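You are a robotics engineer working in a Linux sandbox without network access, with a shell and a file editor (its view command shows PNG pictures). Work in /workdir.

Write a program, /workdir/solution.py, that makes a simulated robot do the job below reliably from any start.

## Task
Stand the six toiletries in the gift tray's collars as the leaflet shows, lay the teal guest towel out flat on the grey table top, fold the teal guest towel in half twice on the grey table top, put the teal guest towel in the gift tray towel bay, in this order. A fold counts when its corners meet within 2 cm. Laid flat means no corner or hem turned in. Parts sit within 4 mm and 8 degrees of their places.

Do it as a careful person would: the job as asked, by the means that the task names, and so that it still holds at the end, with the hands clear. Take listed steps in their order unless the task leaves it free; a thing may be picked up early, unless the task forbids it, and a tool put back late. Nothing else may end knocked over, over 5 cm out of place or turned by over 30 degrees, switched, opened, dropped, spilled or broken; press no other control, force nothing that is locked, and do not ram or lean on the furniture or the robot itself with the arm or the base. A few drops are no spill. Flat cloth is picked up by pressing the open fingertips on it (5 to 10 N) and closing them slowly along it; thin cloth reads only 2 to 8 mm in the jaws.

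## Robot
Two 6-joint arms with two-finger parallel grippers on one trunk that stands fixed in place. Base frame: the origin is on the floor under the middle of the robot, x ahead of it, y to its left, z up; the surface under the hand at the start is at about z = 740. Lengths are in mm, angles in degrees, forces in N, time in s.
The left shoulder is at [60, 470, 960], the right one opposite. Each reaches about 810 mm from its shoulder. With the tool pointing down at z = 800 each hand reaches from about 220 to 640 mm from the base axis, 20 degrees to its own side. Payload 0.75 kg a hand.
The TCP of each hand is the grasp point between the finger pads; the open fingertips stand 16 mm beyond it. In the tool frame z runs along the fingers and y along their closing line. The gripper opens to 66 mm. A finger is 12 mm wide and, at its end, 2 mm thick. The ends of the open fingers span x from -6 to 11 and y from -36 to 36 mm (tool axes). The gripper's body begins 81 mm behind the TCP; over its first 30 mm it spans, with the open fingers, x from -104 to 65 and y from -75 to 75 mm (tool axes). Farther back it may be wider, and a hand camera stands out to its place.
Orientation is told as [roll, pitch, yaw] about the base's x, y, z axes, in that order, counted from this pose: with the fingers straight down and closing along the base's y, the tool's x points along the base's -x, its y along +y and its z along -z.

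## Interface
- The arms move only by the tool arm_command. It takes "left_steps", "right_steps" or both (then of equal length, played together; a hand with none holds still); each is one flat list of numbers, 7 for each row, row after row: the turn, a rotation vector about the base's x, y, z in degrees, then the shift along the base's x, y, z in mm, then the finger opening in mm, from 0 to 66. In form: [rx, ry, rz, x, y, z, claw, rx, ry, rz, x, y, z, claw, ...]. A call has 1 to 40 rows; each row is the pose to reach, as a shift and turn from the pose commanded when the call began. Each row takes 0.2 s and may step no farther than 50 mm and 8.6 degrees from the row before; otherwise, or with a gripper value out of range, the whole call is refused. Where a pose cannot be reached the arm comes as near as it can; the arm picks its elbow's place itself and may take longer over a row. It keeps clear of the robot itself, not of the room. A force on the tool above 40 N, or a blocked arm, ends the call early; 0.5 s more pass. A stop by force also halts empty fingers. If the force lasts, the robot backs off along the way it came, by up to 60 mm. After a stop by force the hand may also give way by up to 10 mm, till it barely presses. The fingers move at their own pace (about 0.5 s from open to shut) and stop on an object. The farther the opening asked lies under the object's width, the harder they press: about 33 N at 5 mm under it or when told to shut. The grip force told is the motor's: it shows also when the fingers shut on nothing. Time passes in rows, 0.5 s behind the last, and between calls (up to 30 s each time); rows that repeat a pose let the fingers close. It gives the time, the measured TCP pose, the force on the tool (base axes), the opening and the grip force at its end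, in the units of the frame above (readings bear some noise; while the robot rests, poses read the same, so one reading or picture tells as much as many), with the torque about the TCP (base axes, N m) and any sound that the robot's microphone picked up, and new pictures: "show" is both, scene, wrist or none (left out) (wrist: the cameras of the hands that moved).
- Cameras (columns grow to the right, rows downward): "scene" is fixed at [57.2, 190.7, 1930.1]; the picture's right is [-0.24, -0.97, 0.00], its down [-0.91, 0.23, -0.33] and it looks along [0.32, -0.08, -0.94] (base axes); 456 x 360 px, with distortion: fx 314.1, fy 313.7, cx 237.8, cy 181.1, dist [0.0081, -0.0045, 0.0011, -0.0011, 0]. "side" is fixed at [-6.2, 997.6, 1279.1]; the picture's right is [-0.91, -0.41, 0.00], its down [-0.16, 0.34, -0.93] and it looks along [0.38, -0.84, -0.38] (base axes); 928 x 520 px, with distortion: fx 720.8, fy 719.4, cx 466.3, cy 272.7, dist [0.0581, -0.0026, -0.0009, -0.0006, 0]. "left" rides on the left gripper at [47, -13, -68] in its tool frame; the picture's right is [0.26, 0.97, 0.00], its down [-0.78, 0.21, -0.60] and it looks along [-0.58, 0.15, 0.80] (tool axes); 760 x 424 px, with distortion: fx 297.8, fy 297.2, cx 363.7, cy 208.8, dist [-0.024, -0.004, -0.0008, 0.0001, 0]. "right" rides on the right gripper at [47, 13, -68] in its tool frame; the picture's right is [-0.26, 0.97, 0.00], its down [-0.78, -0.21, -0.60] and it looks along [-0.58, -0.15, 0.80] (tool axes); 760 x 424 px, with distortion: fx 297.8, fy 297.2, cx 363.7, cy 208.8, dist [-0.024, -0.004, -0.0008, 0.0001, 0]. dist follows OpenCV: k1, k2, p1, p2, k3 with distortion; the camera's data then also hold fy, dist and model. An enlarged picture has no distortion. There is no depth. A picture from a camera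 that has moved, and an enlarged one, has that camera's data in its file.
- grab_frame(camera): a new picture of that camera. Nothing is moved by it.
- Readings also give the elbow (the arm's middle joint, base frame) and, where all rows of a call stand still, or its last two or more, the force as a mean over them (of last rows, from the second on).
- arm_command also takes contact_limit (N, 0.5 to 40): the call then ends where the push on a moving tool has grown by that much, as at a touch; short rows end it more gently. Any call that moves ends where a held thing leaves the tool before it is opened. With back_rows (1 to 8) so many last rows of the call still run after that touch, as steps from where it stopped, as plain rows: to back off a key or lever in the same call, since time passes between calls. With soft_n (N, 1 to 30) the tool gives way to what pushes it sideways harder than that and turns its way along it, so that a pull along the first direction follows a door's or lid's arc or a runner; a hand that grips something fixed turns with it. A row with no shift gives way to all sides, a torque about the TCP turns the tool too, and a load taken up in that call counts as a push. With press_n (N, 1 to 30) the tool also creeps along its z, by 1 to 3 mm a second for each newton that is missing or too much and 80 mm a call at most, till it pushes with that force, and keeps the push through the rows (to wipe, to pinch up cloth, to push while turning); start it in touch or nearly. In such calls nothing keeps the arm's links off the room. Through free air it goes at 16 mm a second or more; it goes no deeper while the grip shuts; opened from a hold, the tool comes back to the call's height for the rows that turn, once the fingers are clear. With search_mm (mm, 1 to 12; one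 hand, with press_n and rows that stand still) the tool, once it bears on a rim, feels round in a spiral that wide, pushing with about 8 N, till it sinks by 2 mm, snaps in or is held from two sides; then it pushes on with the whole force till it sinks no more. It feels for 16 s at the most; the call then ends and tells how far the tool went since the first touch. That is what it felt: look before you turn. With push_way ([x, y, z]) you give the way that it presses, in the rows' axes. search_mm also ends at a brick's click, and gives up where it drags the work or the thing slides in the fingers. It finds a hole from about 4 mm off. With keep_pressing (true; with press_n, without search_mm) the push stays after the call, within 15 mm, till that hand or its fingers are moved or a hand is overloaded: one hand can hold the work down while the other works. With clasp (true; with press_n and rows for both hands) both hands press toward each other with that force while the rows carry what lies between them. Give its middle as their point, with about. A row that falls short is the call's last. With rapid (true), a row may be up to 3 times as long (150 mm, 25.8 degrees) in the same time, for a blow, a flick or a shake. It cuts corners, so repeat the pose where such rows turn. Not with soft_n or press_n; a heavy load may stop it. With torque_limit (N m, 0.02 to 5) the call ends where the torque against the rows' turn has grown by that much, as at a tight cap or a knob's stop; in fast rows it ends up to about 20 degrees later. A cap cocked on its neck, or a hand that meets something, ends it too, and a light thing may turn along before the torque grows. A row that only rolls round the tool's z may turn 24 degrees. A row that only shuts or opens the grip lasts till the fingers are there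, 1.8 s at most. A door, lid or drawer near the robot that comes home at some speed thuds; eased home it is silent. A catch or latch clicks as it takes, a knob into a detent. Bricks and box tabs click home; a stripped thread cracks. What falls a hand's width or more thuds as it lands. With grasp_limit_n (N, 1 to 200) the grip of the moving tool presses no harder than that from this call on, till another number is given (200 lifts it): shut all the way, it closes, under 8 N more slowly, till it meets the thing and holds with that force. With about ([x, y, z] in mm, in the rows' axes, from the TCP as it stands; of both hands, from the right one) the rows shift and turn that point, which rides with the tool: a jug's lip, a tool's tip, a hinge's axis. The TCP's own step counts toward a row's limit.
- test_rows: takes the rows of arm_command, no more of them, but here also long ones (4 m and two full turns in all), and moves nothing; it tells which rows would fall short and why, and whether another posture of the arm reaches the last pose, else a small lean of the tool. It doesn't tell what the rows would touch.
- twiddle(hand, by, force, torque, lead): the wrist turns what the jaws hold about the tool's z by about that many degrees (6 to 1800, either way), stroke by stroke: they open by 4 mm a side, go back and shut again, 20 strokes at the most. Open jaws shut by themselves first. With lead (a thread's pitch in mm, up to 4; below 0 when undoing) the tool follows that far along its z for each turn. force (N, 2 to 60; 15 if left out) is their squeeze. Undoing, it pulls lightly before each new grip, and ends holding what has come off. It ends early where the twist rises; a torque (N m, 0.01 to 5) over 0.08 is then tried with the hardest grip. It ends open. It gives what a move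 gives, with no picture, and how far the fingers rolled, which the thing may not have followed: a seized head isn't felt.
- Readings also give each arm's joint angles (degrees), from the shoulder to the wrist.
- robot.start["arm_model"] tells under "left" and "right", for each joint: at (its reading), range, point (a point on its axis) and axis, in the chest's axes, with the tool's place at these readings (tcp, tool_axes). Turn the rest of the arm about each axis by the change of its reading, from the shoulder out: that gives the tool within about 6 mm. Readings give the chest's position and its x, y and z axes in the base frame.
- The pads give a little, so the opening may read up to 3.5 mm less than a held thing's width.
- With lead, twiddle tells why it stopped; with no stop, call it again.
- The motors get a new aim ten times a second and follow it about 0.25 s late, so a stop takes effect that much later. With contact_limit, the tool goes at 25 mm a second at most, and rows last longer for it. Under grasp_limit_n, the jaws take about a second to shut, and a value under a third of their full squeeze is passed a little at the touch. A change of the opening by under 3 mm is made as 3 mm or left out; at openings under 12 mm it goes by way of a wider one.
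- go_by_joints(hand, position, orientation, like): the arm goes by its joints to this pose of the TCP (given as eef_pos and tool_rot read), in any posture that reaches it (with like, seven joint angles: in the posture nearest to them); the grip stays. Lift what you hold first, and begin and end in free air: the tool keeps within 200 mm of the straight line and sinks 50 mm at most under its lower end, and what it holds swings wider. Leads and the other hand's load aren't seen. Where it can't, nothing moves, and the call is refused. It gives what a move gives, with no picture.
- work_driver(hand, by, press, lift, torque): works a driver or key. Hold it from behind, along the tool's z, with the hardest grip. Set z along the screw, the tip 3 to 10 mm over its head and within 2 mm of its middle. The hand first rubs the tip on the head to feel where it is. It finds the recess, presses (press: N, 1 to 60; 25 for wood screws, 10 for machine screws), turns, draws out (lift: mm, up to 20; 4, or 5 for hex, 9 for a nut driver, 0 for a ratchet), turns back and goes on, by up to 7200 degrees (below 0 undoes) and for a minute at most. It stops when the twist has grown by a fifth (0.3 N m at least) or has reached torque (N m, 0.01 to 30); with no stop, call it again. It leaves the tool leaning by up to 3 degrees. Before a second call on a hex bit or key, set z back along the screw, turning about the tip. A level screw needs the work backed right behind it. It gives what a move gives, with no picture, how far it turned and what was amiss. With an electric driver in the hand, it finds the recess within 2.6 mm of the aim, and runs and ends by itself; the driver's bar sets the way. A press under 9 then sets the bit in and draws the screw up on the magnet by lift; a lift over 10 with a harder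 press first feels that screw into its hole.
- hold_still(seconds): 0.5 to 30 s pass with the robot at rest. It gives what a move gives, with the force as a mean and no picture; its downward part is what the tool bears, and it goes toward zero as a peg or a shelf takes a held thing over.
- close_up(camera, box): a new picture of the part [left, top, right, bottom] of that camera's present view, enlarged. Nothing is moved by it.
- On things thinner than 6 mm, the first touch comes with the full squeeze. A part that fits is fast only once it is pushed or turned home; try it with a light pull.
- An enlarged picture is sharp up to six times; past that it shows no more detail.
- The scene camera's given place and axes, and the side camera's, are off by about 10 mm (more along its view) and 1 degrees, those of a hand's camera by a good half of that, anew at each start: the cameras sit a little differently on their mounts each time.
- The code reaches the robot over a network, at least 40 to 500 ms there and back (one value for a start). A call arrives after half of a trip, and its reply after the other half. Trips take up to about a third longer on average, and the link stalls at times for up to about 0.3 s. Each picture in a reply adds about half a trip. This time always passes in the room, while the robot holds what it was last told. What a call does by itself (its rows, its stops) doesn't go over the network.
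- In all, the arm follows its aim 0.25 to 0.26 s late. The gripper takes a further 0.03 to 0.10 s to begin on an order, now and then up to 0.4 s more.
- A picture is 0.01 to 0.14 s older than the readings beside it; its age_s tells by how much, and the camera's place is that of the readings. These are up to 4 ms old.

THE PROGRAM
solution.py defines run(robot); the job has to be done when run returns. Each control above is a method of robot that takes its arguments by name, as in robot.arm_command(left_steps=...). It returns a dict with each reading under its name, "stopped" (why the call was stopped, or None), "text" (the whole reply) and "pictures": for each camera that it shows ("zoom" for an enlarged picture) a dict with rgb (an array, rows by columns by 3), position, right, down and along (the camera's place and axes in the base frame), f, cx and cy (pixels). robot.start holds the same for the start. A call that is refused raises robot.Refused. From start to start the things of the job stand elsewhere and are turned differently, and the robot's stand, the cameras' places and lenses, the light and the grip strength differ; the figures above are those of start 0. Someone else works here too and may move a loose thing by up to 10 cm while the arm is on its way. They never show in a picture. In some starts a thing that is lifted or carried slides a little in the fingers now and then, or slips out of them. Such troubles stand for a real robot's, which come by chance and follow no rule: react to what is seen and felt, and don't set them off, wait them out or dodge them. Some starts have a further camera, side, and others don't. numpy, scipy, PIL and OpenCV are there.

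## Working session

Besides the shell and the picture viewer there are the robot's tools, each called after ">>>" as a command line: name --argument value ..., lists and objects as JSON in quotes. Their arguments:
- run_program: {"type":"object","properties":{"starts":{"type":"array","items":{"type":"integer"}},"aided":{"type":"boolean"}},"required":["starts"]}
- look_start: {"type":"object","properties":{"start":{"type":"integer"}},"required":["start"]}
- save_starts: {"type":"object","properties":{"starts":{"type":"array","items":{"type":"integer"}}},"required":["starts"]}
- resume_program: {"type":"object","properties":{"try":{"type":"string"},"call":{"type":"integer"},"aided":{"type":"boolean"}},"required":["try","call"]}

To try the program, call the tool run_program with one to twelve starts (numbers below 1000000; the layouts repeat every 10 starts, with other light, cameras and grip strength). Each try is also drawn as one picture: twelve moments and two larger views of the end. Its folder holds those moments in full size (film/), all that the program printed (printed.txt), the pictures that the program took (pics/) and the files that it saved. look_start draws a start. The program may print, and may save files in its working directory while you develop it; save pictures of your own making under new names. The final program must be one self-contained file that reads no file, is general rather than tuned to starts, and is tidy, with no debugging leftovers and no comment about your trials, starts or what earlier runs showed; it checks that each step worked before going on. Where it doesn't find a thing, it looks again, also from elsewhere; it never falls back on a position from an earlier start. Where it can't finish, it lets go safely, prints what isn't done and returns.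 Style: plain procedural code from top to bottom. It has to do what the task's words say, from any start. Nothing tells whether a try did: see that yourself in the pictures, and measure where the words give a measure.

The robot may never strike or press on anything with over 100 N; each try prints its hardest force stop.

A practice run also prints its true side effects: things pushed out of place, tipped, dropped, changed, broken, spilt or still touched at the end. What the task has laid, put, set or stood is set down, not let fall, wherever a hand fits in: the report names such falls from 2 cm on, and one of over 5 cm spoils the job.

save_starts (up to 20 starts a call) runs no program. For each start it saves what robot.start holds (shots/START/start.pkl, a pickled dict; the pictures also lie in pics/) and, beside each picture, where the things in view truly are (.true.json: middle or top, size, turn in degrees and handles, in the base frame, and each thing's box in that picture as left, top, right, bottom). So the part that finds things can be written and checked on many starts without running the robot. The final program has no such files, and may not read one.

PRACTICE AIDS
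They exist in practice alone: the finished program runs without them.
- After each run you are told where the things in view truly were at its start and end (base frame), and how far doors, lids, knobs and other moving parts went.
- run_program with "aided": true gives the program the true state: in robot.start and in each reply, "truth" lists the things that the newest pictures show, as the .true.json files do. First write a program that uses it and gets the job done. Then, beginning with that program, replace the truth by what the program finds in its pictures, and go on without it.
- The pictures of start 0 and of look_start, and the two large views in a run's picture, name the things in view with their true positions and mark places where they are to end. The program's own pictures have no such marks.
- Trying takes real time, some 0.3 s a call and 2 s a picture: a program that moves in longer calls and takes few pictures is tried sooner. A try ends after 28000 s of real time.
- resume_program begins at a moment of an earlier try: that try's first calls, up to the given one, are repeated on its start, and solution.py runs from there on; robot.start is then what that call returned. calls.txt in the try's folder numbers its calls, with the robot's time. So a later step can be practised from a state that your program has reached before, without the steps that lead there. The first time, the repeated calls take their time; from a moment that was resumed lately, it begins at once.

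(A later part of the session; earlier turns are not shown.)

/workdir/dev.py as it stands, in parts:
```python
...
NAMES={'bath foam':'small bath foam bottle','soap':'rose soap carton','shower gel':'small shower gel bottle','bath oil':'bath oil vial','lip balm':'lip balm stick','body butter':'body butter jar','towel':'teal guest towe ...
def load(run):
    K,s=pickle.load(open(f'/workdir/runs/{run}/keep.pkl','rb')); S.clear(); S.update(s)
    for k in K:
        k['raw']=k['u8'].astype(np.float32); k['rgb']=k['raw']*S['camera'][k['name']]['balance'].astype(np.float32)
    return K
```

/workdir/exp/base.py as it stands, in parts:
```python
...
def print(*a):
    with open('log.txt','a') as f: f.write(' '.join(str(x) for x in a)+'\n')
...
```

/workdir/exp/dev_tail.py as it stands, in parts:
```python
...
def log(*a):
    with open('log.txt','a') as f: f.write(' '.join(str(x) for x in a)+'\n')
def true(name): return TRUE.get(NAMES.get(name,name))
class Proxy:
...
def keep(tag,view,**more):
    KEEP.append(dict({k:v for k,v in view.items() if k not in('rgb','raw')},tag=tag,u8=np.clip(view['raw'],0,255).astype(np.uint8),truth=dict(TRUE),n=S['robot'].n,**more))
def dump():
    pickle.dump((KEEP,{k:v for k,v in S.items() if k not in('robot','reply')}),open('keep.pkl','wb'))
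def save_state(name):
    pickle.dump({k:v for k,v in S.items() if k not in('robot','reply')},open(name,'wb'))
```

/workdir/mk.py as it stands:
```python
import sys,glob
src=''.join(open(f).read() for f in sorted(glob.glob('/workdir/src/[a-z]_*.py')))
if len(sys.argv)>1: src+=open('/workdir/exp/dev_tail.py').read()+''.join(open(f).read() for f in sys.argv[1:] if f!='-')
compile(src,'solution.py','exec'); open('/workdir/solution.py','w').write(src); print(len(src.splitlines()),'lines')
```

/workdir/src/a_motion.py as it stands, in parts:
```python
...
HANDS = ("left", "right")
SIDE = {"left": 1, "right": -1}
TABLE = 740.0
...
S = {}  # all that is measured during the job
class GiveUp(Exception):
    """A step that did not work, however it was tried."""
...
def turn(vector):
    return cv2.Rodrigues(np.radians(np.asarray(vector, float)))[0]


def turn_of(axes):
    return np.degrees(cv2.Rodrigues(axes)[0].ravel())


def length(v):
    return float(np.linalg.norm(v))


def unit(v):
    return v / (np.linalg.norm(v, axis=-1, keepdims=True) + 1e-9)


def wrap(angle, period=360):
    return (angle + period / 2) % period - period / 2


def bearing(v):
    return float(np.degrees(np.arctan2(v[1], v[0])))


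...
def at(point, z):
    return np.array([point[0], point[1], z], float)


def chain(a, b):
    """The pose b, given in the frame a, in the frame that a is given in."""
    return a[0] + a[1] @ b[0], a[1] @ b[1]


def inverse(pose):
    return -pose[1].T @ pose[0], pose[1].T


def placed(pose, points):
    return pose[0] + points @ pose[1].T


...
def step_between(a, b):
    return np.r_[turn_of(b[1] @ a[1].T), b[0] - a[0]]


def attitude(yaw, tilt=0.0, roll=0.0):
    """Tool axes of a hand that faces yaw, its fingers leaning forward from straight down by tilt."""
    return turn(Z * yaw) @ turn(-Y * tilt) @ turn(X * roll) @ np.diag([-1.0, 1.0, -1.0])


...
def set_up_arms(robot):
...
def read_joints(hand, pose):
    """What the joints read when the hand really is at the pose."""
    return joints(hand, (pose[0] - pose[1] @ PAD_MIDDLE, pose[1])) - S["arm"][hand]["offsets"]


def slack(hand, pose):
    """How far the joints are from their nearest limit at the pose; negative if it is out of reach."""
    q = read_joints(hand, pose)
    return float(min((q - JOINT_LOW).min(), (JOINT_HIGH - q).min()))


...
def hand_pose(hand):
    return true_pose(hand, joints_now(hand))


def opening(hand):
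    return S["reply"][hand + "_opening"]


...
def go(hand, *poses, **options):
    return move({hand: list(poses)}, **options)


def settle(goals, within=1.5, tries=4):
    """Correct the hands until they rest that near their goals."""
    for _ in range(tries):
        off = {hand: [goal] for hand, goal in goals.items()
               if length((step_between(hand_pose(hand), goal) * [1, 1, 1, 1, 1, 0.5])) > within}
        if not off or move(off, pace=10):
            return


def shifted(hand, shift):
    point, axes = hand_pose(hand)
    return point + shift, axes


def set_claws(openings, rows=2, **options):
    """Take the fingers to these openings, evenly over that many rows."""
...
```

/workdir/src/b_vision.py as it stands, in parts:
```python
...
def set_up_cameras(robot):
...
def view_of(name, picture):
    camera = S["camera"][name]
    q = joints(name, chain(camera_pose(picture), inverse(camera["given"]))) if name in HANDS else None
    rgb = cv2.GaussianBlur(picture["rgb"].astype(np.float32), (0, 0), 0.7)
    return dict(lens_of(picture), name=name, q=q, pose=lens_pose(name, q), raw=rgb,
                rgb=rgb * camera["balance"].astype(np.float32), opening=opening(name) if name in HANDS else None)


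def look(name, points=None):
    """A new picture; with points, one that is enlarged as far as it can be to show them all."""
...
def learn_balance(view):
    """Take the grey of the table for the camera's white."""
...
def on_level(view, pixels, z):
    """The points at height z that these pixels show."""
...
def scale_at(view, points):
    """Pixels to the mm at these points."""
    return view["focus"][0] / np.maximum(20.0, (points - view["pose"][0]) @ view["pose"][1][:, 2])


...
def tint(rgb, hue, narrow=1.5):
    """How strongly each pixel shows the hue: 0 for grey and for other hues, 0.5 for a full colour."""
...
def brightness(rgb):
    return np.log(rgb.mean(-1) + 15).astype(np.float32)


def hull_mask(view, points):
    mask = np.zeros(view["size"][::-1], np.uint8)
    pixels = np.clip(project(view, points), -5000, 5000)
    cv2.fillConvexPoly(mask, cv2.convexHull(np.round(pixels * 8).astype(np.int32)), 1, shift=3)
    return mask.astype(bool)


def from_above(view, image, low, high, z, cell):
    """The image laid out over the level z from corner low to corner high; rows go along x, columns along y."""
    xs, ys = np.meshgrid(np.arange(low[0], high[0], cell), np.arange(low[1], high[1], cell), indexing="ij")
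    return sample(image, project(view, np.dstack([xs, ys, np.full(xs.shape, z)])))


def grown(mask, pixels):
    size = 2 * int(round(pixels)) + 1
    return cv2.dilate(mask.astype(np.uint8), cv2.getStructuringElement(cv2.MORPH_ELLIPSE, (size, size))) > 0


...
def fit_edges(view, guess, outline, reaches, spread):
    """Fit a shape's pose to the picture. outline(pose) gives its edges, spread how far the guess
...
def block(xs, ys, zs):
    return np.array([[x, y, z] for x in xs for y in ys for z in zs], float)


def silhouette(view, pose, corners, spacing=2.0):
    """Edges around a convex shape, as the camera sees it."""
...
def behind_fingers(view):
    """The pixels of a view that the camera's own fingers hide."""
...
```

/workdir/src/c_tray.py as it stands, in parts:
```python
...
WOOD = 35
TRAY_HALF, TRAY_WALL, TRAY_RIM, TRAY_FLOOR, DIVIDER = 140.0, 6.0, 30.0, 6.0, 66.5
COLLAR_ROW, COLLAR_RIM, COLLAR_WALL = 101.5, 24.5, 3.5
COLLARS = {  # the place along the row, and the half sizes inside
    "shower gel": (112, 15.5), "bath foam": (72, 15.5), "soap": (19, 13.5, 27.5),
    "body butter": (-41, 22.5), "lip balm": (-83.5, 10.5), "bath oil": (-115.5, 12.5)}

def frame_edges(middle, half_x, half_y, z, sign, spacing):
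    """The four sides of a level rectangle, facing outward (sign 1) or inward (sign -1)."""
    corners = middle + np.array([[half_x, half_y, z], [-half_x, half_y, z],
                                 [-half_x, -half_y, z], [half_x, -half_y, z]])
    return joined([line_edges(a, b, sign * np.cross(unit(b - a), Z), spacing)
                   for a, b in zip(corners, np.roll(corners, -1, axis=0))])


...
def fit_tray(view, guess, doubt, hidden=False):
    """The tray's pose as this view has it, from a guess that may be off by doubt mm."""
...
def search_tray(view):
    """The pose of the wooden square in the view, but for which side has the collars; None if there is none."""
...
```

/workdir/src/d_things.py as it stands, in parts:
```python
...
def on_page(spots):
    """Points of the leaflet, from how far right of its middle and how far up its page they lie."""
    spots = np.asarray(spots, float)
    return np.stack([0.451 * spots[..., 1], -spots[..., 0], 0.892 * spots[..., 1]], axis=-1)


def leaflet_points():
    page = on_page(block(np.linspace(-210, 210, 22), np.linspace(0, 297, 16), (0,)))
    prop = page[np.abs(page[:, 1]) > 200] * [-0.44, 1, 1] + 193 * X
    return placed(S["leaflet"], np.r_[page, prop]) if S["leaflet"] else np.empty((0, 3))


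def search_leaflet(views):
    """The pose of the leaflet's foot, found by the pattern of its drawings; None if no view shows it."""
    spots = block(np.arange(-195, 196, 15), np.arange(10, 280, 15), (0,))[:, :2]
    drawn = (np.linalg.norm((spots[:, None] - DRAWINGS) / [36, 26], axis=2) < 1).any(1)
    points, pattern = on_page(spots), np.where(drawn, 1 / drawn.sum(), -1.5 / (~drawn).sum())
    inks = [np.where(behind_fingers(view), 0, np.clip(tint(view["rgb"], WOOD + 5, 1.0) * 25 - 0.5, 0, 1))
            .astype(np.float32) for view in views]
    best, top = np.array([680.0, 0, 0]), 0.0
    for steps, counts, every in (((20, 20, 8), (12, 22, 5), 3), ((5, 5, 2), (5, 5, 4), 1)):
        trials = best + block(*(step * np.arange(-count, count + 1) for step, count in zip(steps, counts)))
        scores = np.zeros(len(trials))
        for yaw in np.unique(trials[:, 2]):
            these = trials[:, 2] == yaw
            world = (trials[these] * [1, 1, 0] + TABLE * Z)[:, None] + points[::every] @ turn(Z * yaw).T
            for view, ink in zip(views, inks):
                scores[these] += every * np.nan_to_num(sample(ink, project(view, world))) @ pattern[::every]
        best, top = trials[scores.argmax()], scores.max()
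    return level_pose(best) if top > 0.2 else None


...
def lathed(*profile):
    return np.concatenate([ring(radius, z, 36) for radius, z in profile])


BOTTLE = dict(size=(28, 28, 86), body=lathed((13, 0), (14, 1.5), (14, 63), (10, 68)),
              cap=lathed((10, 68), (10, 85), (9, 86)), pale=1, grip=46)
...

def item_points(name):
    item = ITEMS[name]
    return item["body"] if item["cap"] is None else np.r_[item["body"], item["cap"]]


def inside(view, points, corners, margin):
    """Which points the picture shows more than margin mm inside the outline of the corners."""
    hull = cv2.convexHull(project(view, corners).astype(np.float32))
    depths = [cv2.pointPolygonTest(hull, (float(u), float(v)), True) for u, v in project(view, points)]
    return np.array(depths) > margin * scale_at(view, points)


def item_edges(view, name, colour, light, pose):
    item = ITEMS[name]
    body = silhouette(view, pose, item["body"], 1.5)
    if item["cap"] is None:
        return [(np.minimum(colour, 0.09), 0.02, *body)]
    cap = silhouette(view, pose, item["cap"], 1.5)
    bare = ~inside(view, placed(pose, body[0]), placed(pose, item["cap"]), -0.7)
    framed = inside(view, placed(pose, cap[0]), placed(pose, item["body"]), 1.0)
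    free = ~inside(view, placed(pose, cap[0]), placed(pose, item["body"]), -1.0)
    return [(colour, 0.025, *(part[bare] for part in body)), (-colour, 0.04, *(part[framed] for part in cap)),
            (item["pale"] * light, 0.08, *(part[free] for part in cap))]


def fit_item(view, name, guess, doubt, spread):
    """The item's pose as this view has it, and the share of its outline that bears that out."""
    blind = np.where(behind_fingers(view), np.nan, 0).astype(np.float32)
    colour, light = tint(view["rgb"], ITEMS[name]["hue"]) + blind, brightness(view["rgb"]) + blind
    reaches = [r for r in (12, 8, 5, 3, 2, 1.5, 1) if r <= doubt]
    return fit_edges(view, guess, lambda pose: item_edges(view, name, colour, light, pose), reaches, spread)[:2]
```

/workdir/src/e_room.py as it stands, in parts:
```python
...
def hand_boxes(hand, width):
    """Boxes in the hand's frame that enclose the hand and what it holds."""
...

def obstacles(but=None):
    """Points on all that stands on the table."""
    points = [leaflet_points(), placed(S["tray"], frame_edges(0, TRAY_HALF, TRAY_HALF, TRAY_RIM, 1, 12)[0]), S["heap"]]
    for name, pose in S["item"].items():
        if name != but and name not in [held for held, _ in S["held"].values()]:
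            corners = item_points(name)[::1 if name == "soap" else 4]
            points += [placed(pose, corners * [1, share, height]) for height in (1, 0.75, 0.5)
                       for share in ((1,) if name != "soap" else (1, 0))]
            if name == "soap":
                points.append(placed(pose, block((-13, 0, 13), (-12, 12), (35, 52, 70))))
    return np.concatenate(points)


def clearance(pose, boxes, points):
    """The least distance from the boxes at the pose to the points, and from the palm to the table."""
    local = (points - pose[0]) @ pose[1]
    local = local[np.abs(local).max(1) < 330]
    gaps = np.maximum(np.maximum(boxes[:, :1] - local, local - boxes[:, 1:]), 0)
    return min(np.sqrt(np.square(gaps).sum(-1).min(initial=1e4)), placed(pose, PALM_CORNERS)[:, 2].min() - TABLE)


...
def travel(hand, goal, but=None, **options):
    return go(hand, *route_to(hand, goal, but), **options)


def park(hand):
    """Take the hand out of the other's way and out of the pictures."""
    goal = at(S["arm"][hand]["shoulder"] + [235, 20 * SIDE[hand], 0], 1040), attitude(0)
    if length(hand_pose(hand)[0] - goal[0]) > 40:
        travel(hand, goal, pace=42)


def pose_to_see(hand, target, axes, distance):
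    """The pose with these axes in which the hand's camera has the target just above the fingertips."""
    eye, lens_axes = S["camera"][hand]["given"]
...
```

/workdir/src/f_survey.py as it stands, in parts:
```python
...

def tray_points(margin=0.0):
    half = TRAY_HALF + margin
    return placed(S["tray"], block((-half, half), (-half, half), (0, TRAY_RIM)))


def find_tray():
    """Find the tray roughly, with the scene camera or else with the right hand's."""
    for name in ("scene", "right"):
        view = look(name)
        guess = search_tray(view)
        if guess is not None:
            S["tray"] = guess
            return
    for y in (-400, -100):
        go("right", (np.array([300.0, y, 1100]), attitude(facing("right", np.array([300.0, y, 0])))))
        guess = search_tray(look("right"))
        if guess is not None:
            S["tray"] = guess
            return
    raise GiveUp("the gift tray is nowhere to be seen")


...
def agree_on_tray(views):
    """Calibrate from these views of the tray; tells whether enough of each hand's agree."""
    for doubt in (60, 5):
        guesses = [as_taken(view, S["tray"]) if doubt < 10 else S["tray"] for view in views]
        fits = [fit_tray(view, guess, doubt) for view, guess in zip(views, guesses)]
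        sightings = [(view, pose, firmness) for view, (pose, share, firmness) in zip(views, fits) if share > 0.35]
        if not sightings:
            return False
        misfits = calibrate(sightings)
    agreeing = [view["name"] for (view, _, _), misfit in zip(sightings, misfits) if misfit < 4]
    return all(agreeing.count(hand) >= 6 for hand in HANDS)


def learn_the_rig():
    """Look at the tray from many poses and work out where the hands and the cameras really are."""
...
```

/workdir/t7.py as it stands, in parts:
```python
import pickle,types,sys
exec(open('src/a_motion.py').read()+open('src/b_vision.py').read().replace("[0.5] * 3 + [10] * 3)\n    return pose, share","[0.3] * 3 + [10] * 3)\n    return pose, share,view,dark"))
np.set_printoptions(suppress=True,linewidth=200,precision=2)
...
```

View /workdir/v/a.png

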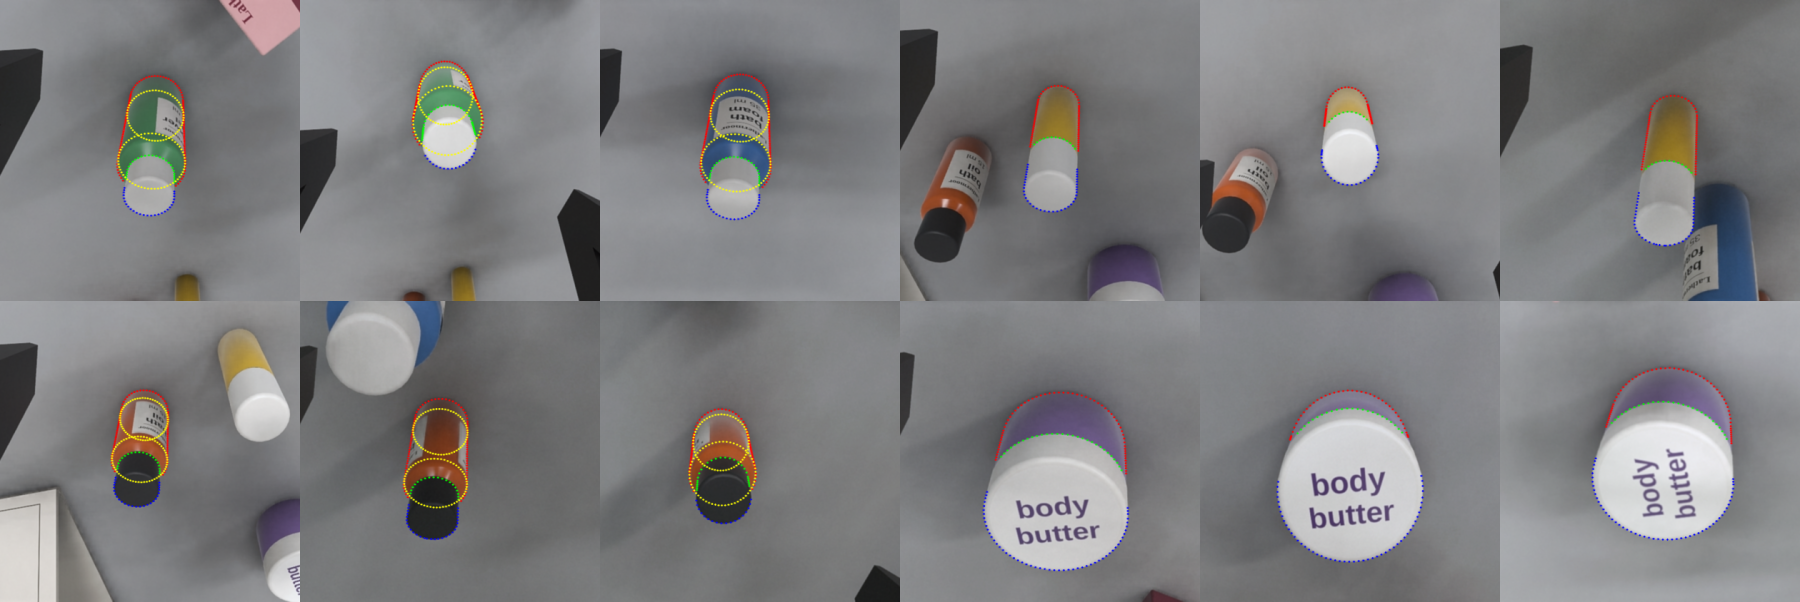

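```bash
cd /workdir && python3 - <<'EOF'
s=open('src/d_things.py').read()
a=s.index('BOTTLE = dict'); b=s.index('def item_points')
s=s[:a]+'''BOTTLE = dict(size=(28, 28, 86), body=lathed((13.6, 0), (14.3, 1), (14.3, 63.7), (9.8, 69.5)), label=(18, 60),
              cap=lathed((9.8, 69.5), (9.8, 84), (7.8, 86)), pale=1, grip=44)
ITEMS = {  # in its own frame each stands on the origin; pale tells a white cap from a black one
    "shower gel": dict(BOTTLE, hue=132),
    "bath foam": dict(BOTTLE, hue=215),
    "soap": dict(size=(52, 24, 70), body=block((-26.2, 26.2), (-12.2, 12.2), (0, 70)), cap=None, hue=357, grip=42),
    "body butter": dict(size=(42, 42, 41), body=lathed((19.3, 0), (21.1, 1.8), (21.1, 28)), label=(0, 0),
                        cap=lathed((21.2, 28), (21.2, 40.4), (20.6, 41)), pale=1, hue=267, grip=29),
    "lip balm": dict(size=(18, 18, 66), body=lathed((7.7, 0), (9.3, 1.7), (9.3, 44.2)), label=(0, 0),
                     cap=lathed((9.1, 44.2), (9.1, 65), (8.1, 66)), pale=1, hue=43, grip=44),
    "bath oil": dict(size=(22, 22, 64), body=lathed((9.5, 0), (11.3, 1.8), (11.3, 45.7), (8.4, 50.8)), label=(10, 43),
                     cap=lathed((8.4, 50.8), (8.4, 63.5), (7.9, 64)), pale=-1, hue=16, grip=30)}


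'''+s[b:]
a=s.index('def item_edges')
s=s[:a]+'''def item_edges(view, name, colour, light, pose):
    """The edges of the coloured body, but for where a label may be, and those of the cap."""
    item = ITEMS[name]
    body = silhouette(view, pose, item["body"], 1.5)
    tinted = np.minimum(colour, 0.06) + 0.2 * colour
    if item["cap"] is None:
        return [(tinted, 0.018, *body)]
    cap = silhouette(view, pose, item["cap"], 1.5)
    bare = ~inside(view, placed(pose, body[0]), placed(pose, item["cap"]), -0.7)
    bare &= (body[0][:, 2] <= item["label"][0]) | (body[0][:, 2] >= item["label"][1])
    framed = inside(view, placed(pose, cap[0]), placed(pose, item["body"]), 0.8)
    free = ~inside(view, placed(pose, cap[0]), placed(pose, item["body"]), -1.0)
    return [(tinted, 0.018, *(part[bare] for part in body)), (-colour, 0.03, *(part[framed] for part in cap)),
            (item["pale"] * light, 0.08, *(part[free] for part in cap))]


def fit_item(view, name, guess, doubt, spread, hidden=False):
    """The item's pose as this view has it, and the share of its outline that bears that out."""
    blind = np.where(behind_fingers(view) | hidden, np.nan, 0).astype(np.float32)
    colour, light = tint(view["rgb"], ITEMS[name]["hue"], 2.0) + blind, brightness(view["rgb"]) + blind
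    reaches = [r for r in (12, 8, 5, 3, 2, 1.5, 1) if r <= doubt]
    return fit_edges(view, guess, lambda pose: item_edges(view, name, colour, light, pose), reaches, spread)[:2]


def glimpses(view, name):
    """Patches of the item's colour and about its size on the table: (place, pixels), the likeliest first."""
    item = ITEMS[name]
    colour = tint(view["rgb"], item["hue"], 2.5)
    if item["hue"] < 60:
        colour[grown(hull_mask(view, tray_points(4)), 2) & (colour < 0.22)] = 0
    if S["leaflet"]:
        colour[hull_mask(view, placed(S["leaflet"], on_page(block((-205, 205), (20, 290), (0,)))))] = 0
    mask = (colour > 0.04) & ~behind_fingers(view) & (view["rgb"].max(-1) > 40)
    scale = scale_at(view, on_level(view, view["size"] / 2, TABLE))
    count, labels = cv2.connectedComponents(grown(mask, min(25, 7 * scale)).astype(np.uint8))
    found = []
    for label in range(1, count):
        pixels = np.argwhere(mask & (labels == label))[:, ::-1]
        if len(pixels) < 8:
            continue
        middle, radius = cv2.minEnclosingCircle(pixels.astype(np.float32))
        place = on_level(view, middle, TABLE + item["body"][:, 2].max() / 2)
        scale = scale_at(view, place)
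        mass = np.minimum(colour[pixels[:, 1], pixels[:, 0]], 0.15).sum() / scale**2
        on_table = -230 < place[0] - S["tray"][0][0] < 520 and abs(place[1]) < 760
        if on_table and mass > 4 and 2 * radius / scale < 1.35 * length(item["size"]):
            away = min(length((place - S["arm"][hand]["shoulder"])[:2]) for hand in HANDS)
            found.append((mass * (0.1 if away > 700 else 1), at(place, TABLE), pixels))
    return [entry[1:] for entry in sorted(found, key=lambda entry: -entry[0])]


def resting_poses(name, place):
    """The ways in which the item can stand or lie with its middle over the place."""
    size = np.array(ITEMS[name]["size"], float)
    faces = [np.eye(3), turn(Y * 90)] + [turn(X * 90)] * (name == "soap") + [turn(X * 180)] * (name == "body butter")
    for face in faces:
        spins = range(0, 180, 20) if name == "soap" else range(0, 360, 24) if abs(face[2, 2]) < 0.5 else (0,)
        for yaw in spins:
            axes = turn(Z * yaw) @ face
            yield at(place, TABLE + np.abs(face[2]) @ size / 2) - axes[:, 2] * size[2] / 2, axes


def recognise(view, name, place, pixels):
    """The pose that best explains a patch of the item's colour, and how well it does, from 0 to 1."""
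    item = ITEMS[name]
    patch = np.zeros(view["size"][::-1], np.uint8)
    cv2.fillConvexPoly(patch, cv2.convexHull(pixels.astype(np.int32)), 1)
    open_view, middle = ~behind_fingers(view), np.argwhere(patch).mean(0)[::-1]
    trials = []
    for pose in resting_poses(name, place):
        height = placed(pose, item["body"].mean(0))[2]
        for _ in range(2):
            shape = hull_mask(view, placed(pose, item["body"])) & open_view
            if shape.any():
                moves = on_level(view, [middle, np.argwhere(shape).mean(0)[::-1]], height)
                pose = pose[0] + moves[0] - moves[1], pose[1]
        shape = hull_mask(view, placed(pose, item["body"])) & open_view
        trials.append(((shape & (patch > 0)).sum() / (shape | (patch > 0)).sum() + 0.1 * standing(pose), pose))
    fits = [fit_item(view, name, pose, 8, [1, 1, 10, 8, 8, 2 if standing(pose) else 5])
            for _, pose in sorted(trials, key=lambda trial: -trial[0])[:5]]
    return max(fits, key=lambda fit: fit[1] + 0.1 * standing(fit[0]))


def standing(pose):
    return pose[1][2, 2] > 0.95
'''
open('src/d_things.py','w').write(s)

s=open('src/f_survey.py').read()
a=s.index('def tray_points'); b=s.index('def find_tray')
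tp=s[a:b]; s=s[:a]+s[b:]
s=s.replace("if misfit < 4]","if misfit < 6]")
s+='''

def overview(hand, number=0):
    """A picture of the table from high over it; the numbers give different standpoints."""
    x, y, yaw, tilt = ((-110, 330, -25, -5), (-110, 150, -30, 0), (-60, 480, -5, -12), (-130, 220, 20, -5),
                       (-40, 250, -60, -10))[number % 5]
    goal = np.array([S["tray"][0][0] + x, SIDE[hand] * y, 1070]), attitude(SIDE[hand] * yaw, tilt)
    travel(hand, goal, pace=42)
    return look(hand)


def note_heap(views):
    """Keep the crumpled towel as points to stay clear of."""
    cloth = towel_map(views, TABLE + 15, 10.0)
    cells = np.argwhere(cloth)
    heights = np.minimum(8 + 12 * cv2.distanceTransform(cloth.astype(np.uint8), cv2.DIST_L2, 3)[cloth], 65)
    if len(cells) > 50:
        S["heap"] = np.c_[MAP_LOW + 10.0 * cells, TABLE + heights]


def note_items(views, names):
    """Keep the rough places of those of the items that the views show somewhere new."""
    for name in names:
        seen = [found[0] for found in (glimpses(view, name) for view in views) if found]
        known = S["item"].get(name)
        if seen and (known is None or all(length((place - middle_of(name, known))[:2]) > 35 for place, _ in seen)):
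            view, found = max(((view, glimpses(view, name)) for view in views if glimpses(view, name)),
                              key=lambda entry: len(entry[1][0][1]))
            S["item"][name] = recognise(view, name, *found[0])[0]


def take_stock():
    """Find the leaflet, the towel and the toiletries."""
    views = [look("scene", block((150, 900), (-400, 600), (TABLE,))), overview("right", 1)]
    park("right")
    for number in range(1, 6):
        views.append(overview("left", number))
        if number > 1:
            S["leaflet"] = S["leaflet"] or search_leaflet(views)
            note_items(views[1:], [name for name in ITEMS if name not in S["item"]])
            if S["leaflet"] and len(S["item"]) == len(ITEMS):
                break
    note_items(views, [name for name in ITEMS if name not in S["item"]])
    note_heap(views)
'''
open('src/f_survey.py','w').write(s)
s=open('src/c_tray.py').read()
s=s.replace('def frame_edges',tp+'def frame_edges',1)
open('src/c_tray.py','w').write(s)
s=open('src/d_things.py').read()
s=s.replace('''def inside(view''','''def middle_of(name, pose):
    return placed(pose, Z * ITEMS[name]["size"][2] / 2)


def inside(view''')
s=s.replace('''np.where(behind_fingers(view), 0, np.clip(tint(view["rgb"], WOOD + 5, 1.0) * 25 - 0.5, 0, 1))
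            .astype(np.float32) for view in views]''','''np.where(behind_fingers(view) | hull_mask(view, tray_points(8)), np.float32(0),
                     np.clip(tint(view["rgb"], WOOD + 5, 1.0) * 25 - 0.5, 0, 1)) for view in views]''')
s+='''

# ---------------------------------------------------------------- the towel, seen from above

TEAL = 172
MAP_LOW, MAP_HIGH = np.array([80.0, -700]), np.array([860.0, 640])


def towel_map(views, z, cell):
    """Which cells of the level z show the towel in all the views that see them."""
    layers = []
    for view in views:
        teal = tint(view["rgb"], TEAL, 2.0)
        blind = behind_fingers(view) if view["name"] in HANDS else (view["rgb"].max(-1) < 75) & (teal < 0.03)
        layers.append(from_above(view, np.where(blind, np.nan, teal), MAP_LOW, MAP_HIGH, z, cell))
    cloth = np.nan_to_num(np.fmin.reduce(layers)) > 0.035
    count, labels, stats, _ = cv2.connectedComponentsWithStats(cloth.astype(np.uint8))
    return labels == 1 + stats[1:, cv2.CC_STAT_AREA].argmax() if count > 1 else cloth
'''
open('src/d_things.py','w').write(s)
s=open('src/e_room.py').read()
a=s.index('def obstacles'); b=s.index('def clearance')
s=s[:a]+'''def obstacles(but=None, heap=True):
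    """Points on all that stands on the table."""
    points = [leaflet_points(), placed(S["tray"], frame_edges(0, TRAY_HALF, TRAY_HALF, TRAY_RIM, 1, 12)[0])]
    for name, pose in S["item"].items():
        if name != but and name not in [held for held, _ in S["held"].values()]:
            skin = block(np.linspace(-26, 26, 6), (-12, 12), (70,)) if name == "soap" else item_points(name)[::4]
            points += [placed(pose, skin * [1, 1, share]) for share in (1, 0.75, 0.5, 0.2)]
    return np.concatenate(points + [S["heap"]] * heap)


'''+s[b:]
open('src/e_room.py','w').write(s)
s=open('src/a_motion.py').read()
s=s.replace('''def settle(goals, within=1.5, tries=4):
    """Correct the hands until they rest that near their goals."""''','''def settle(goals, within=1.5, tries=4):
    """Correct the hands until they rest that near their goals; height counts for less."""''').replace("[1, 1, 1, 1, 1, 0.5]","[1, 1, 1, 1, 1, 0.4]")
open('src/a_motion.py','w').write(s)
EOF
cat > src/g_items.py <<'EOF'


# ---------------------------------------------------------------- handling the toiletries

def span(name, pose, axes):
    """The item's width between the fingers of a hand with these axes."""
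    return float(np.ptp(item_points(name) @ pose[1].T @ axes[:, 1]))


def gape(name, pose, axes):
    return min(66.0, span(name, pose, axes) + 26)


def hover(name, pose, hand_at):
    """The pose from which the hand comes down on the item, and sees it."""
    point, axes = hand_at
    clear = max(placed(pose, item_points(name))[:, 2].max() + 20, TABLE + 85)
    return point - unit(axes[:, 2] - Z) * (clear - point[2]) / -unit(axes[:, 2] - Z)[2] + 12 * axes[:, 0], axes


def reach_cost(hand, name, pose, hand_at, points):
    """How awkward it is for the open hand to be on the item like this; None if it cannot be."""
    spare = min(slack(hand, hand_at), slack(hand, hover(name, pose, hand_at)))
    if spare < 3:
        return None
    boxes = hand_boxes(None, gape(name, pose, hand_at[1]))
    room = min(clearance(here, boxes, points) for here in (hand_at, hover(name, pose, hand_at)))
    if room < 3:
        return None
    return (abs(read_joints(hand, hand_at)[5]) / 60 + max(0, 25 - room) / 5 + max(0, 15 - spare) / 6
            + max(0, 15 - clearance(hand_at, boxes, S["heap"])) / 5)


def grasps(hand, name, pose):
    """The poses in which the hand can take the item, as (cost, pose), the best first."""
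    item, options = ITEMS[name], []
    if standing(pose):
        yaws = bearing(pose[1][:, 0]) + np.array([0, 180]) if name == "soap" else np.arange(0, 360, 15)
        pad = placed(pose, Z * (item["grip"] + 6))
        options = [(pad, attitude(yaw, tilt), cost) for yaw in yaws for tilt, cost in ((20, 0), (8, 1), (32, 1))]
    elif pose[1][2, 2] > -0.7:
        pad, head = placed(pose, Z * 0.6 * item["size"][2]), bearing(pose[1][:, 2])
        pad[2] = max(pad[2], placed(pose, item_points(name))[:, 2].min() + 11)
        options = [(pad, attitude(head + 180, 45), 0), (pad, attitude(head, -20), 1)]
    else:
        pad = middle_of(name, pose) + 5 * Z
        options = [(pad, attitude(yaw, 45), 0) for yaw in range(0, 360, 15)]
    found, points = [], obstacles(name, heap=False)
    for pad, axes, extra in options:
        hand_at = pad + 6 * axes[:, 2], axes
        cost = reach_cost(hand, name, pose, hand_at, points)
        if cost is not None:
            found.append((cost + extra, hand_at))
    return sorted(found, key=lambda entry: entry[0])


def around(name, pose, margin):
    half = np.array(ITEMS[name]["size"]) / 2 + margin
    return placed(pose, block((-half[0], half[0]), (-half[1], half[1]), (-margin / 2, 2 * half[2] - margin)))


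def hidden_by_items(view, but):
    """The pixels that items nearer to the camera than the one named may hide."""
    mask, eye = np.zeros(view["size"][::-1], bool), view["pose"][0]
    for name, pose in S["item"].items():
        in_front = but is None or length(pose[0] - eye) < length(S["item"][but][0] - eye)
        if name != but and in_front and ((around(name, pose, 0) - eye) @ view["pose"][1][:, 2]).min() > 10:
            mask |= grown(hull_mask(view, placed(pose, item_points(name))), 2 * scale_at(view, pose[0]))
    return mask


def examine(hand, name):
    """Look closely at the item where it is thought to be, or else around; tells whether it was made out."""
    known = S["item"][name]
    view = look(hand, around(name, known, 22))
    pose, share = fit_item(view, name, known, 8, [0.5, 0.5, 10, 8, 8, 2] if standing(known) else [3, 3, 10, 8, 8, 4],
                           hidden_by_items(view, name))
    if share < 0.6:
        view = look(hand)
        fits = [recognise(view, name, *found) for found in glimpses(view, name)[:2]]
        pose, share = max(fits + [(pose, share)], key=lambda fit: fit[1])
        if share > 0.25:
            S["item"][name] = pose
        return False if share < 0.5 else True
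    S["item"][name] = pose
    return True


def feel_grip(hand, view, doubt=5):
    """Measure in the view how the held item sits in the fingers; tells whether it was made out."""
    name, grip = S["held"][hand]
    here = hand_pose(hand)
    pose, share = fit_item(view, name, chain(here, grip), doubt, [2, 2, 2, 3, 3, 3])
    if share > 0.5:
        S["held"][hand] = name, chain(inverse(here), pose)
        S["item"][name] = pose
    return share > 0.5


def still_holding(hand):
    """Whether the item is still between the fingers; if not, it is noted as lost."""
    name, grip = S["held"][hand]
    S["item"][name] = chain(hand_pose(hand), grip)
    if abs(opening(hand) + 1.5 - span(name, grip, np.eye(3))) < 6:
        return True
    del S["held"][hand]
    del S["item"][name]
    set_claws({hand: 66})
    return False


def pick(hand, name):
    """Take the item and lift it a little; tells whether the hand has it."""
    for _ in range(4):
        options = grasps(hand, name, S["item"][name])
        if not options:
            return False
        aimed_at, goal = S["item"][name], options[0][1]
        S["arm"][hand]["claw"] = gape(name, aimed_at, goal[1])
        travel(hand, hover(name, aimed_at, goal), pace=40)
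        seen = examine(hand, name)
        change = step_between(aimed_at, S["item"][name])
        if seen and length(change[3:]) < 12 and length(change[:3]) < 10:
            break
    else:
        del S["item"][name]
        return False
    pose = S["item"][name]
    goal = min((option for _, option in grasps(hand, name, pose) or options),
               key=lambda option: length(turn_of(option[1] @ goal[1].T)))
    settle({hand: hover(name, pose, goal)}, within=3)
    stopped = go(hand, goal, pace=14)
    settle({hand: goal}, within=2.5)
    pose, share = fit_item(look(hand, around(name, pose, 15)), name, pose, 5, [0.5, 0.5, 5, 4, 4, 2])
    off = (middle_of(name, pose) - middle_of(name, S["item"][name])) @ goal[1]
    if stopped or share < 0.4 or abs(off[0]) > 3.5 or abs(off[1]) > 6:
        go(hand, hover(name, pose, hand_pose(hand)), pace=20)
        return False
    set_claws({hand: 0}, rows=7)
    here = hand_pose(hand)
    if standing(pose):
        pose = pose[0], turn(Z * bearing(np.cross(here[1][:, 1], Z)))
    grip = chain(inverse(here), pose)
    S["held"][hand] = name, (grip[0] - Y * middle_of(name, grip)[1], grip[1])
    go(hand, shifted(hand, 35 * Z), pace=18)
    return still_holding(hand)


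def let_go(hand):
    """Open the fingers and draw them off the item."""
    name, grip = S["held"].pop(hand)
    here = hand_pose(hand)
    pose = S["item"][name] = chain(here, grip)
    set_claws({hand: min(66, opening(hand) + 17)}, rows=4)
    go(hand, hover(name, pose, here), pace=20)


def carry(hand, item_goal):
    """Take the held item to the pose; tells whether it is still held."""
    travel(hand, chain(item_goal, inverse(S["held"][hand][1])), pace=30)
    return still_holding(hand)


def free_spots(name):
    """Bare places on the table, those first that both hands reach well and that have room around them."""
    near = S["tray"][0][0] - TRAY_HALF
    spots = block(np.arange(near + 10, near + 330, 15), np.arange(-300, 450, 15), (TABLE,))
    taken = np.r_[obstacles(name), placed(S["tray"], block(*[np.arange(-120, 121, 40)] * 2, (0,)))]
    room = np.array([np.linalg.norm(taken[:, :2] - spot[:2], axis=1).min() for spot in spots])
    reach = np.max([np.linalg.norm((spots - S["arm"][hand]["shoulder"])[:, :2], axis=1) for hand in HANDS], axis=0)
    merit = np.minimum(room, 75) - 0.6 * np.maximum(reach - 570, 0) - 0.5 * np.maximum(near + 40 - spots[:, 0], 0)
    return [spots[i] for i in np.argsort(-merit) if room[i] > ITEMS[name]["size"][0] / 2 + 14]


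def set_down(hand):
    """Stand the held item on the table, if it can be done where the right hand can take it."""
    name, grip = S["held"][hand]
    points, best = obstacles(name, heap=False), (np.inf, None)
    turned_over = chain(hand_pose(hand), grip)[1][2, 2] < -0.7
    for rank, spot in enumerate(free_spots(name)[::2]):
        if best[0] < 3 + rank / 3:
            break
        onward = None
        for yaw in range(0, 360, 15):
            pose = spot, turn(Z * yaw)
            if turned_over:
                axes = attitude(yaw, -45) @ grip[1]
                pose = spot - Z * (item_points(name) @ axes.T)[:, 2].min(), axes
            cost = reach_cost(hand, name, pose, chain(pose, inverse(grip)), points)
            if cost is not None:
                if onward is None or name == "soap":
                    onward = min([entry[0] for entry in grasps("right", name, pose)] + [30])
                best = min(best, (cost + onward + rank / 3, pose), key=lambda entry: entry[0])
    if best[1] is None:
        raise GiveUp("there is no room to set the %s down" % name)
    point, axes = best[1]
    if not carry(hand, (point + 30 * Z, axes)):
        return
    feel_grip(hand, look(hand, around(name, S["item"][name], 18)), 8)
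    settle({hand: chain((point + 14 * Z, axes), inverse(S["held"][hand][1]))}, within=3)
    go(hand, chain((point - 2 * Z, axes), inverse(S["held"][hand][1])), pace=5, rest=1)
    if still_holding(hand):
        let_go(hand)
        S["item"][name] = at(S["item"][name][0], point[2]), axes


def collar_pose(name, height=0.0):
    """The pose of an item that stands in its collar, or that high over it."""
    return chain(S["tray"], (np.array([COLLAR_ROW, COLLARS[S["collar"][name]][0], TRAY_FLOOR + height]), turn(Z * 90)))


def follow_tray(view, doubt):
    """Take the tray's pose from the view; tells whether it was made out."""
    pose, share, _ = fit_tray(view, S["tray"], doubt, hidden_by_items(view, None))
    if share > 0.45:
        S["tray"] = pose
        S["item"].update({name: collar_pose(name) for name in S["packed"]})
    return share > 0.45


def regain_tray():
    """Find the tray again from high above."""
    for yaw in (30, -20, 70):
        travel("right", pose_to_see("right", S["tray"][0], attitude(yaw, -5), 440), pace=30)
        view, last = look("right"), S["tray"]
        guess = search_tray(view) or last
        S["tray"] = guess[0], turn(Z * wrap(bearing(guess[1][:, 0]) - bearing(last[1][:, 0]), 90)) @ last[1]
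        if follow_tray(view, 30):
            return
        S["tray"] = last
    raise GiveUp("the gift tray is no longer to be seen")


def insert(hand):
    """Stand the held item in its collar."""
    name = S["held"][hand][0]
    depth = COLLAR_RIM - TRAY_FLOOR
    for _ in range(3):
        if not carry(hand, collar_pose(name, depth + 25)):
            return
        if follow_tray(look(hand), 8):
            break
        regain_tray()
    for attempt in range(5):
        for _ in range(3):
            goal = chain(collar_pose(name, depth + 6), inverse(S["held"][hand][1]))
            settle({hand: goal}, within=1.5 + attempt % 2)
            if not still_holding(hand):
                return
            view = look(hand, placed(collar_pose(name), block((-45, 45), (-45, 45), (0, 90))))
            feel_grip(hand, view, 8)
            follow_tray(view, 3)
            goal = chain(collar_pose(name, depth + 6), inverse(S["held"][hand][1]))
            if length(step_between(hand_pose(hand), goal)) < 6:
                break
        settle({hand: goal}, within=1.0, tries=8)
        go(hand, chain(collar_pose(name, -1), inverse(S["held"][hand][1])), pace=5, rest=1)
        if not still_holding(hand):
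            return
        if (S["item"][name][0] - collar_pose(name)[0])[2] < 5:
            let_go(hand)
            return
        go(hand, goal, pace=8)
    set_down(hand)


def in_collar(name):
    """Whether the right hand's camera shows the item standing in its collar."""
    view = look("right", placed(collar_pose(name), block((-45, 45), (-45, 45), (0, 90))))
    follow_tray(view, 5)
    pose, share = fit_item(view, name, collar_pose(name), 5, [2, 2, 2, 3, 3, 4])
    off = step_between(collar_pose(name), pose)
    S["debug"] = off, share
    return share > 0.35 and length(off[:2]) < 7 and length(off[3:5]) < 4 and abs(off[5]) < 6


def search_item(name):
    """Look for a lost item from ever new standpoints."""
    for number in range(10):
        hand = HANDS[number % 2]
        park(HANDS[1 - number % 2])
        note_items([overview(hand, number // 2)], [name])
        if name in S["item"]:
            return
    raise GiveUp("the %s is nowhere to be seen" % name)


def pack(name):
    """Bring one toiletry into its collar, by way of the table's middle if the right hand cannot reach it."""
    for _ in range(12):
        if name not in S["item"]:
            search_item(name)
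        pose = S["item"][name]
        costs = {hand: min([entry[0] for entry in grasps(hand, name, pose)] + [np.inf]) for hand in HANDS}
        hand = "right" if costs["right"] < min(costs["left"] + 5, np.inf) else "left"
        if costs[hand] == np.inf:
            del S["item"][name]
            continue
        if hand == "left":
            park("right")
        else:
            view = overview("left")
            note_items([view], [other for other in ITEMS if other not in S["packed"] and other != name])
        if not pick(hand, name):
            continue
        if hand == "left" or not standing(S["item"][name]):
            set_down(hand)
            continue
        insert(hand)
        if name in S["item"] and length(S["item"][name][0] - collar_pose(name)[0]) < 15 and in_collar(name):
            S["packed"].append(name)
            S["item"][name] = collar_pose(name)
            return
    raise GiveUp("the %s could not be stood in its collar" % name)
EOF
cat >> exp/dev_tail.py <<'EOF'
def tpose(name):
    t=true(name); return np.r_[t['centre'],t['yaw'],t['tilt']] if t else None
def spy():
    G=globals(); fi,ft=fit_item,fit_tray
    def fit_item_(view,name,guess,doubt,spread,hidden=False):
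        p,share=fi(view,name,guess,doubt,spread,hidden); who=sys._getframe(1).f_code.co_name
        if who not in('recognise','<listcomp>'):
            t=tpose(name)
            log(f'   fit {name} {who} share={share:.2f} step={step_between(guess,p)} mid={middle_of(name,p)} tilt={np.degrees(np.arccos(min(1,p[1][2,2]))):.1f} true={t}')
            keep(who,view,item=name,guess=guess,fit=p,share=share,held=dict(S['held']),tray=S['tray'],items=dict(S['item']),args=(doubt,spread))
        return p,share
    def fit_tray_(view,guess,doubt,hidden=False):
        r=ft(view,guess,doubt,hidden); who=sys._getframe(1).f_code.co_name
        if who=='follow_tray': log(f'   tray share={r[1]:.2f} step={step_between(guess,r[0])} at={r[0][0]} {turn_of(r[0][1])}')
        return r
    G['fit_item'],G['fit_tray']=fit_item_,fit_tray_
def begin(robot):
    set_up_arms(robot); set_up_cameras(robot)
    S.update(leaflet=None,item={},heap=np.empty((0,3)),packed=[],collar={n:n for n in ITEMS})
    learn_balance(view_of('scene',robot.start['pictures']['scene']))
    learn_the_rig()
    log('tray',S['tray'][0],tpose('tray'))
    for h in HANDS: log(h,S['arm'][h]['offsets'],S['camera'][h]['error'])
    take_stock()
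    log('leaflet',S['leaflet'] and (placed(S['leaflet'],96.5*X),bearing(S['leaflet'][1][:,0])-90),tpose('leaflet'))
    for n,p in S['item'].items(): log(n,middle_of(n,p),round(bearing(p[1][:,0])),standing(p),tpose(n))
EOF
cat > exp/e5.py <<'EOF'
def run(robot):
    robot=Proxy(robot); spy()
    try:
        begin(robot)
        for n in ITEMS:
            log('=====',n); pack(n); log('packed',n,S['debug'],tpose(n))
        park('right')
    except Exception: log(traceback.format_exc()); print('failed')
    log('END',robot.n); dump(); save_state('state.pkl')
EOF
python3 mk.py exp/e5.py
cat > t18.py <<'EOF'
exec(open('dev.py').read())
for st in (0,4,7,9):
    K,s=pickle.load(open(f'runs/007_start{st}/recal.pkl','rb')); S.update(s); S.update(item={},packed=[],collar={n:n for n in ITEMS},leaflet=None)
    V=[k for k in K if k['tag'] in('scene','over')]; t0=time.time()
    S['leaflet']=search_leaflet(V); note_items(V[1:],list(ITEMS)); note_heap(V); T=K[-1]['truth']
    print(st,time.time()-t0,placed(S['leaflet'],96.5*X),len(S['heap']),S['heap'].mean(0),T[NAMES['towel']]['centre'])
    for n in ITEMS:
        p=S['item'].get(n); t=T[NAMES[n]]; t0=time.time()
        print('  ',n,p and (middle_of(n,p)-t['centre'],standing(p),round(wrap(bearing(p[1][:,0])-t['yaw'],180)) if n=='soap' else '',[[round(g[0],1) for g in grasps(h,n,p)[:2]] for h in HANDS]),[[ (g[0]-t['centre'])[:2].round().tolist() for g in glimpses(v,n)] for v in V],round(time.time()-t0,1))
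    print(free_spots('soap')[:3])
EOF
python3 t18.py
```

```text
1412 lines
0 4.030201196670532 [ 670.97 -145.09  740.  ] 243 [350.58 -71.73 776.48] [350.0, -66.0, 762.0]
   shower gel (array([ 1.78, -3.33, -1.84]), np.True_, '', [[np.float64(1.2), np.float64(1.2)], []]) [[[-4.0, -1.0]], [[-12.0, -19.0]], [[-1.0, -3.0]], []] 0.2
   bath foam (array([ 1.29, -0.45, -0.88]), np.True_, '', [[np.float64(1.8), np.float64(2.0)], []]) [[[-2.0, 1.0]], [[-7.0, -1.0], [37.0, 164.0]], [[-1.0, 0.0]], [[1.0, -0.0]]] 0.3
   soap (array([-0.57,  9.83, -9.32]), np.True_, 2, [[np.float64(2.0), np.float64(2.2)], []]) [[[-1.0, 0.0]], [[-5.0, -2.0]], [[0.0, -2.0]], [[16.0, 12.0]]] 0.1
   body butter (array([-1.5 , -3.95,  1.5 ]), np.True_, '', [[np.float64(1.7), np.float64(2.4)], []]) [[[-17.0, -1.0]], [[-9.0, -22.0]], [[-8.0, -4.0]], [[-10.0, -2.0]]] 0.1
   lip balm (array([  26.33, -432.06,  -22.53]), np.False_, '', [[], []]) [[[14.0, -424.0], [-8.0, -2.0], [42.0, -222.0]], [[12.0, -426.0], [39.0, -229.0]], [[-5.0, -5.0], [35.0, -240.0]], []] 0.1
   bath oil (array([-2.04, -4.21,  0.74]), np.True_, '', [[np.float64(0.1), np.float64(0.2)], []]) [[[-6.0, -1.0]], [], [[-4.0, -5.0]], []] 0.2
[array([240.93,  75.  , 740.  ]), array([255.93,  90.  , 740.  ]), array([225.93,  75.  , 740.  ])]
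4 3.5610508918762207 [ 646.5 -205.   740. ] 235 [448.   -66.47 776.08] [437.0, -62.0, 763.0]
   shower gel (array([ 3.48, -3.65, -2.37]), np.True_, '', [[np.float64(1.0), np.float64(1.3)], [np.float64(0.3), np.float64(0.8)]]) [[[10.0, 3.0]], [[11.0, 27.0], [8.0, -32.0]], [[8.0, -1.0]], [[-0.0, -2.0]]] 0.1
   bath foam (array([ 8.96, -4.78,  0.33]), np.True_, '', [[np.float64(1.5), np.float64(1.8)], []]) [[[16.0, 5.0]], [[7.0, -5.0]], [[6.0, -0.0]], []] 0.4
   soap (array([12.33,  0.28, -5.59]), np.True_, 1, [[np.float64(0.9), np.float64(1.4)], []]) [[[12.0, -1.0]], [], [[6.0, -2.0]], [[5.0, -5.0]]] 0.1
   body butter (array([-10.37,  -0.97,   0.5 ]), np.True_, '', [[np.float64(1.1), np.float64(1.2)], []]) [[], [[-7.0, -18.0]], [[-4.0, -2.0]], [[-6.0, 4.0]]] 0.1
   lip balm (array([ 8.95, -6.03, -0.11]), np.True_, '', [[np.float64(1.6), np.float64(1.8)], []]) [[[241.0, -505.0], [248.0, -310.0], [4.0, -1.0]], [[6.0, -10.0], [239.0, -505.0], [247.0, -314.0]], [[2.0, 1.0]], [[-2.0, 2.0]]] 0.1
   bath oil (array([ 5.01, -0.67, -0.44]), np.True_, '', [[np.float64(2.3), np.float64(2.3)], []]) [[[8.0, 0.0]], [], [[7.0, -1.0]], []] 0.1
[array([267.42, -15.  , 740.  ]), array([267.42,  30.  , 740.  ]), array([267.42,   0.  , 740.  ])]
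7 2.834458112716675 [754.39 -24.94 740.  ] 219 [497.21  14.93 776.7 ] [491.0, 12.0, 763.0]
   shower gel (array([ 0.8 , -2.58, -0.75]), np.True_, '', [[np.float64(0.1), np.float64(0.3)], []]) [[[1.0, 22.0]], [], [], [[-4.0, -3.0]]] 0.1
   bath foam (array([456.26, 674.24,   1.41]), np.True_, '', [[], []]) [[[-11.0, 15.0]], [[-11.0, -22.0]], [[-14.0, 15.0], [15.0, -7.0]], [[428.0, 668.0]]] 0.2
   soap (array([ 2.38, -1.87, -5.42]), np.True_, -2, [[np.float64(1.8), np.float64(1.9)], []]) [[[4.0, 2.0], [437.0, 204.0]], [], [[1.0, 3.0]], [[-0.0, 6.0]]] 0.1
   body butter (array([-2.4 , -0.36,  1.06]), np.True_, '', [[np.float64(1.6), np.float64(1.9)], []]) [[[9.0, -4.0]], [], [[-13.0, -1.0]], [[-10.0, 3.0]]] 0.2
   lip balm (array([-1.43,  0.89,  1.62]), np.True_, '', [[np.float64(0.1), np.float64(0.4)], [np.float64(1.1), np.float64(1.6)]]) [[[2.0, 6.0], [240.0, -20.0], [284.0, -228.0]], [[275.0, -236.0], [236.0, -47.0]], [[-4.0, 3.0], [274.0, -232.0], [239.0, -44.0]], []] 0.2
   bath oil (array([ 0.75, -0.33, -1.03]), np.True_, '', [[np.float64(0.2), np.float64(0.4)], []]) [[[2.0, 7.0]], [[-3.0, -2.0]], [[15.0, -5.0], [-25.0, 8.0]], []] 0.1
[array([357.93, -15.  , 740.  ]), array([357.93,   0.  , 740.  ]), array([357.93,  15.  , 740.  ])]
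9 3.555081367492676 [ 816.26 -153.27  740.  ] 238 [ 521.51 -171.05  777.15] [510.0, -163.0, 763.0]
   shower gel (array([ 8.11,  4.43, -0.09]), np.True_, '', [[np.float64(1.0), np.float64(1.3)], []]) [[[6.0, -6.0]], [[5.0, 3.0]], [[4.0, -1.0]], []] 0.1
   bath foam (array([ 4.57, -2.39,  0.2 ]), np.True_, '', [[np.float64(1.1), np.float64(1.1)], []]) [[[6.0, -5.0]], [], [[2.0, -2.0]], []] 0.3
   soap (array([ 4.71, -4.45, -1.61]), np.True_, 0, [[np.float64(2.8), np.float64(3.5)], []]) [[[4.0, -2.0]], [], [[3.0, -6.0]], []] 0.1
   body butter (array([ 2.38, -2.97,  0.43]), np.True_, '', [[np.float64(0.1), np.float64(0.5)], [np.float64(0.9), np.float64(1.1)]]) [[], [], [[-5.0, 3.0]], []] 0.1
   lip balm (array([ 353.56, -248.85,  -19.97]), np.False_, '', [[], []]) [[[8.0, -7.0], [343.0, -240.0], [333.0, -38.0]], [[335.0, -239.0], [-3.0, -10.0]], [[331.0, -238.0], [324.0, -49.0]], []] 0.1
   bath oil (array([ 2.55, -3.77, -1.19]), np.True_, '', [[np.float64(0.9), np.float64(1.0)], [np.float64(5.9), np.float64(6.9)]]) [[[6.0, -6.0]], [], [[0.0, -2.0]], []] 0.1
[array([315.01, -15.  , 740.  ]), array([315.01,   0.  , 740.  ]), array([315.01,  15.  , 740.  ])]
```

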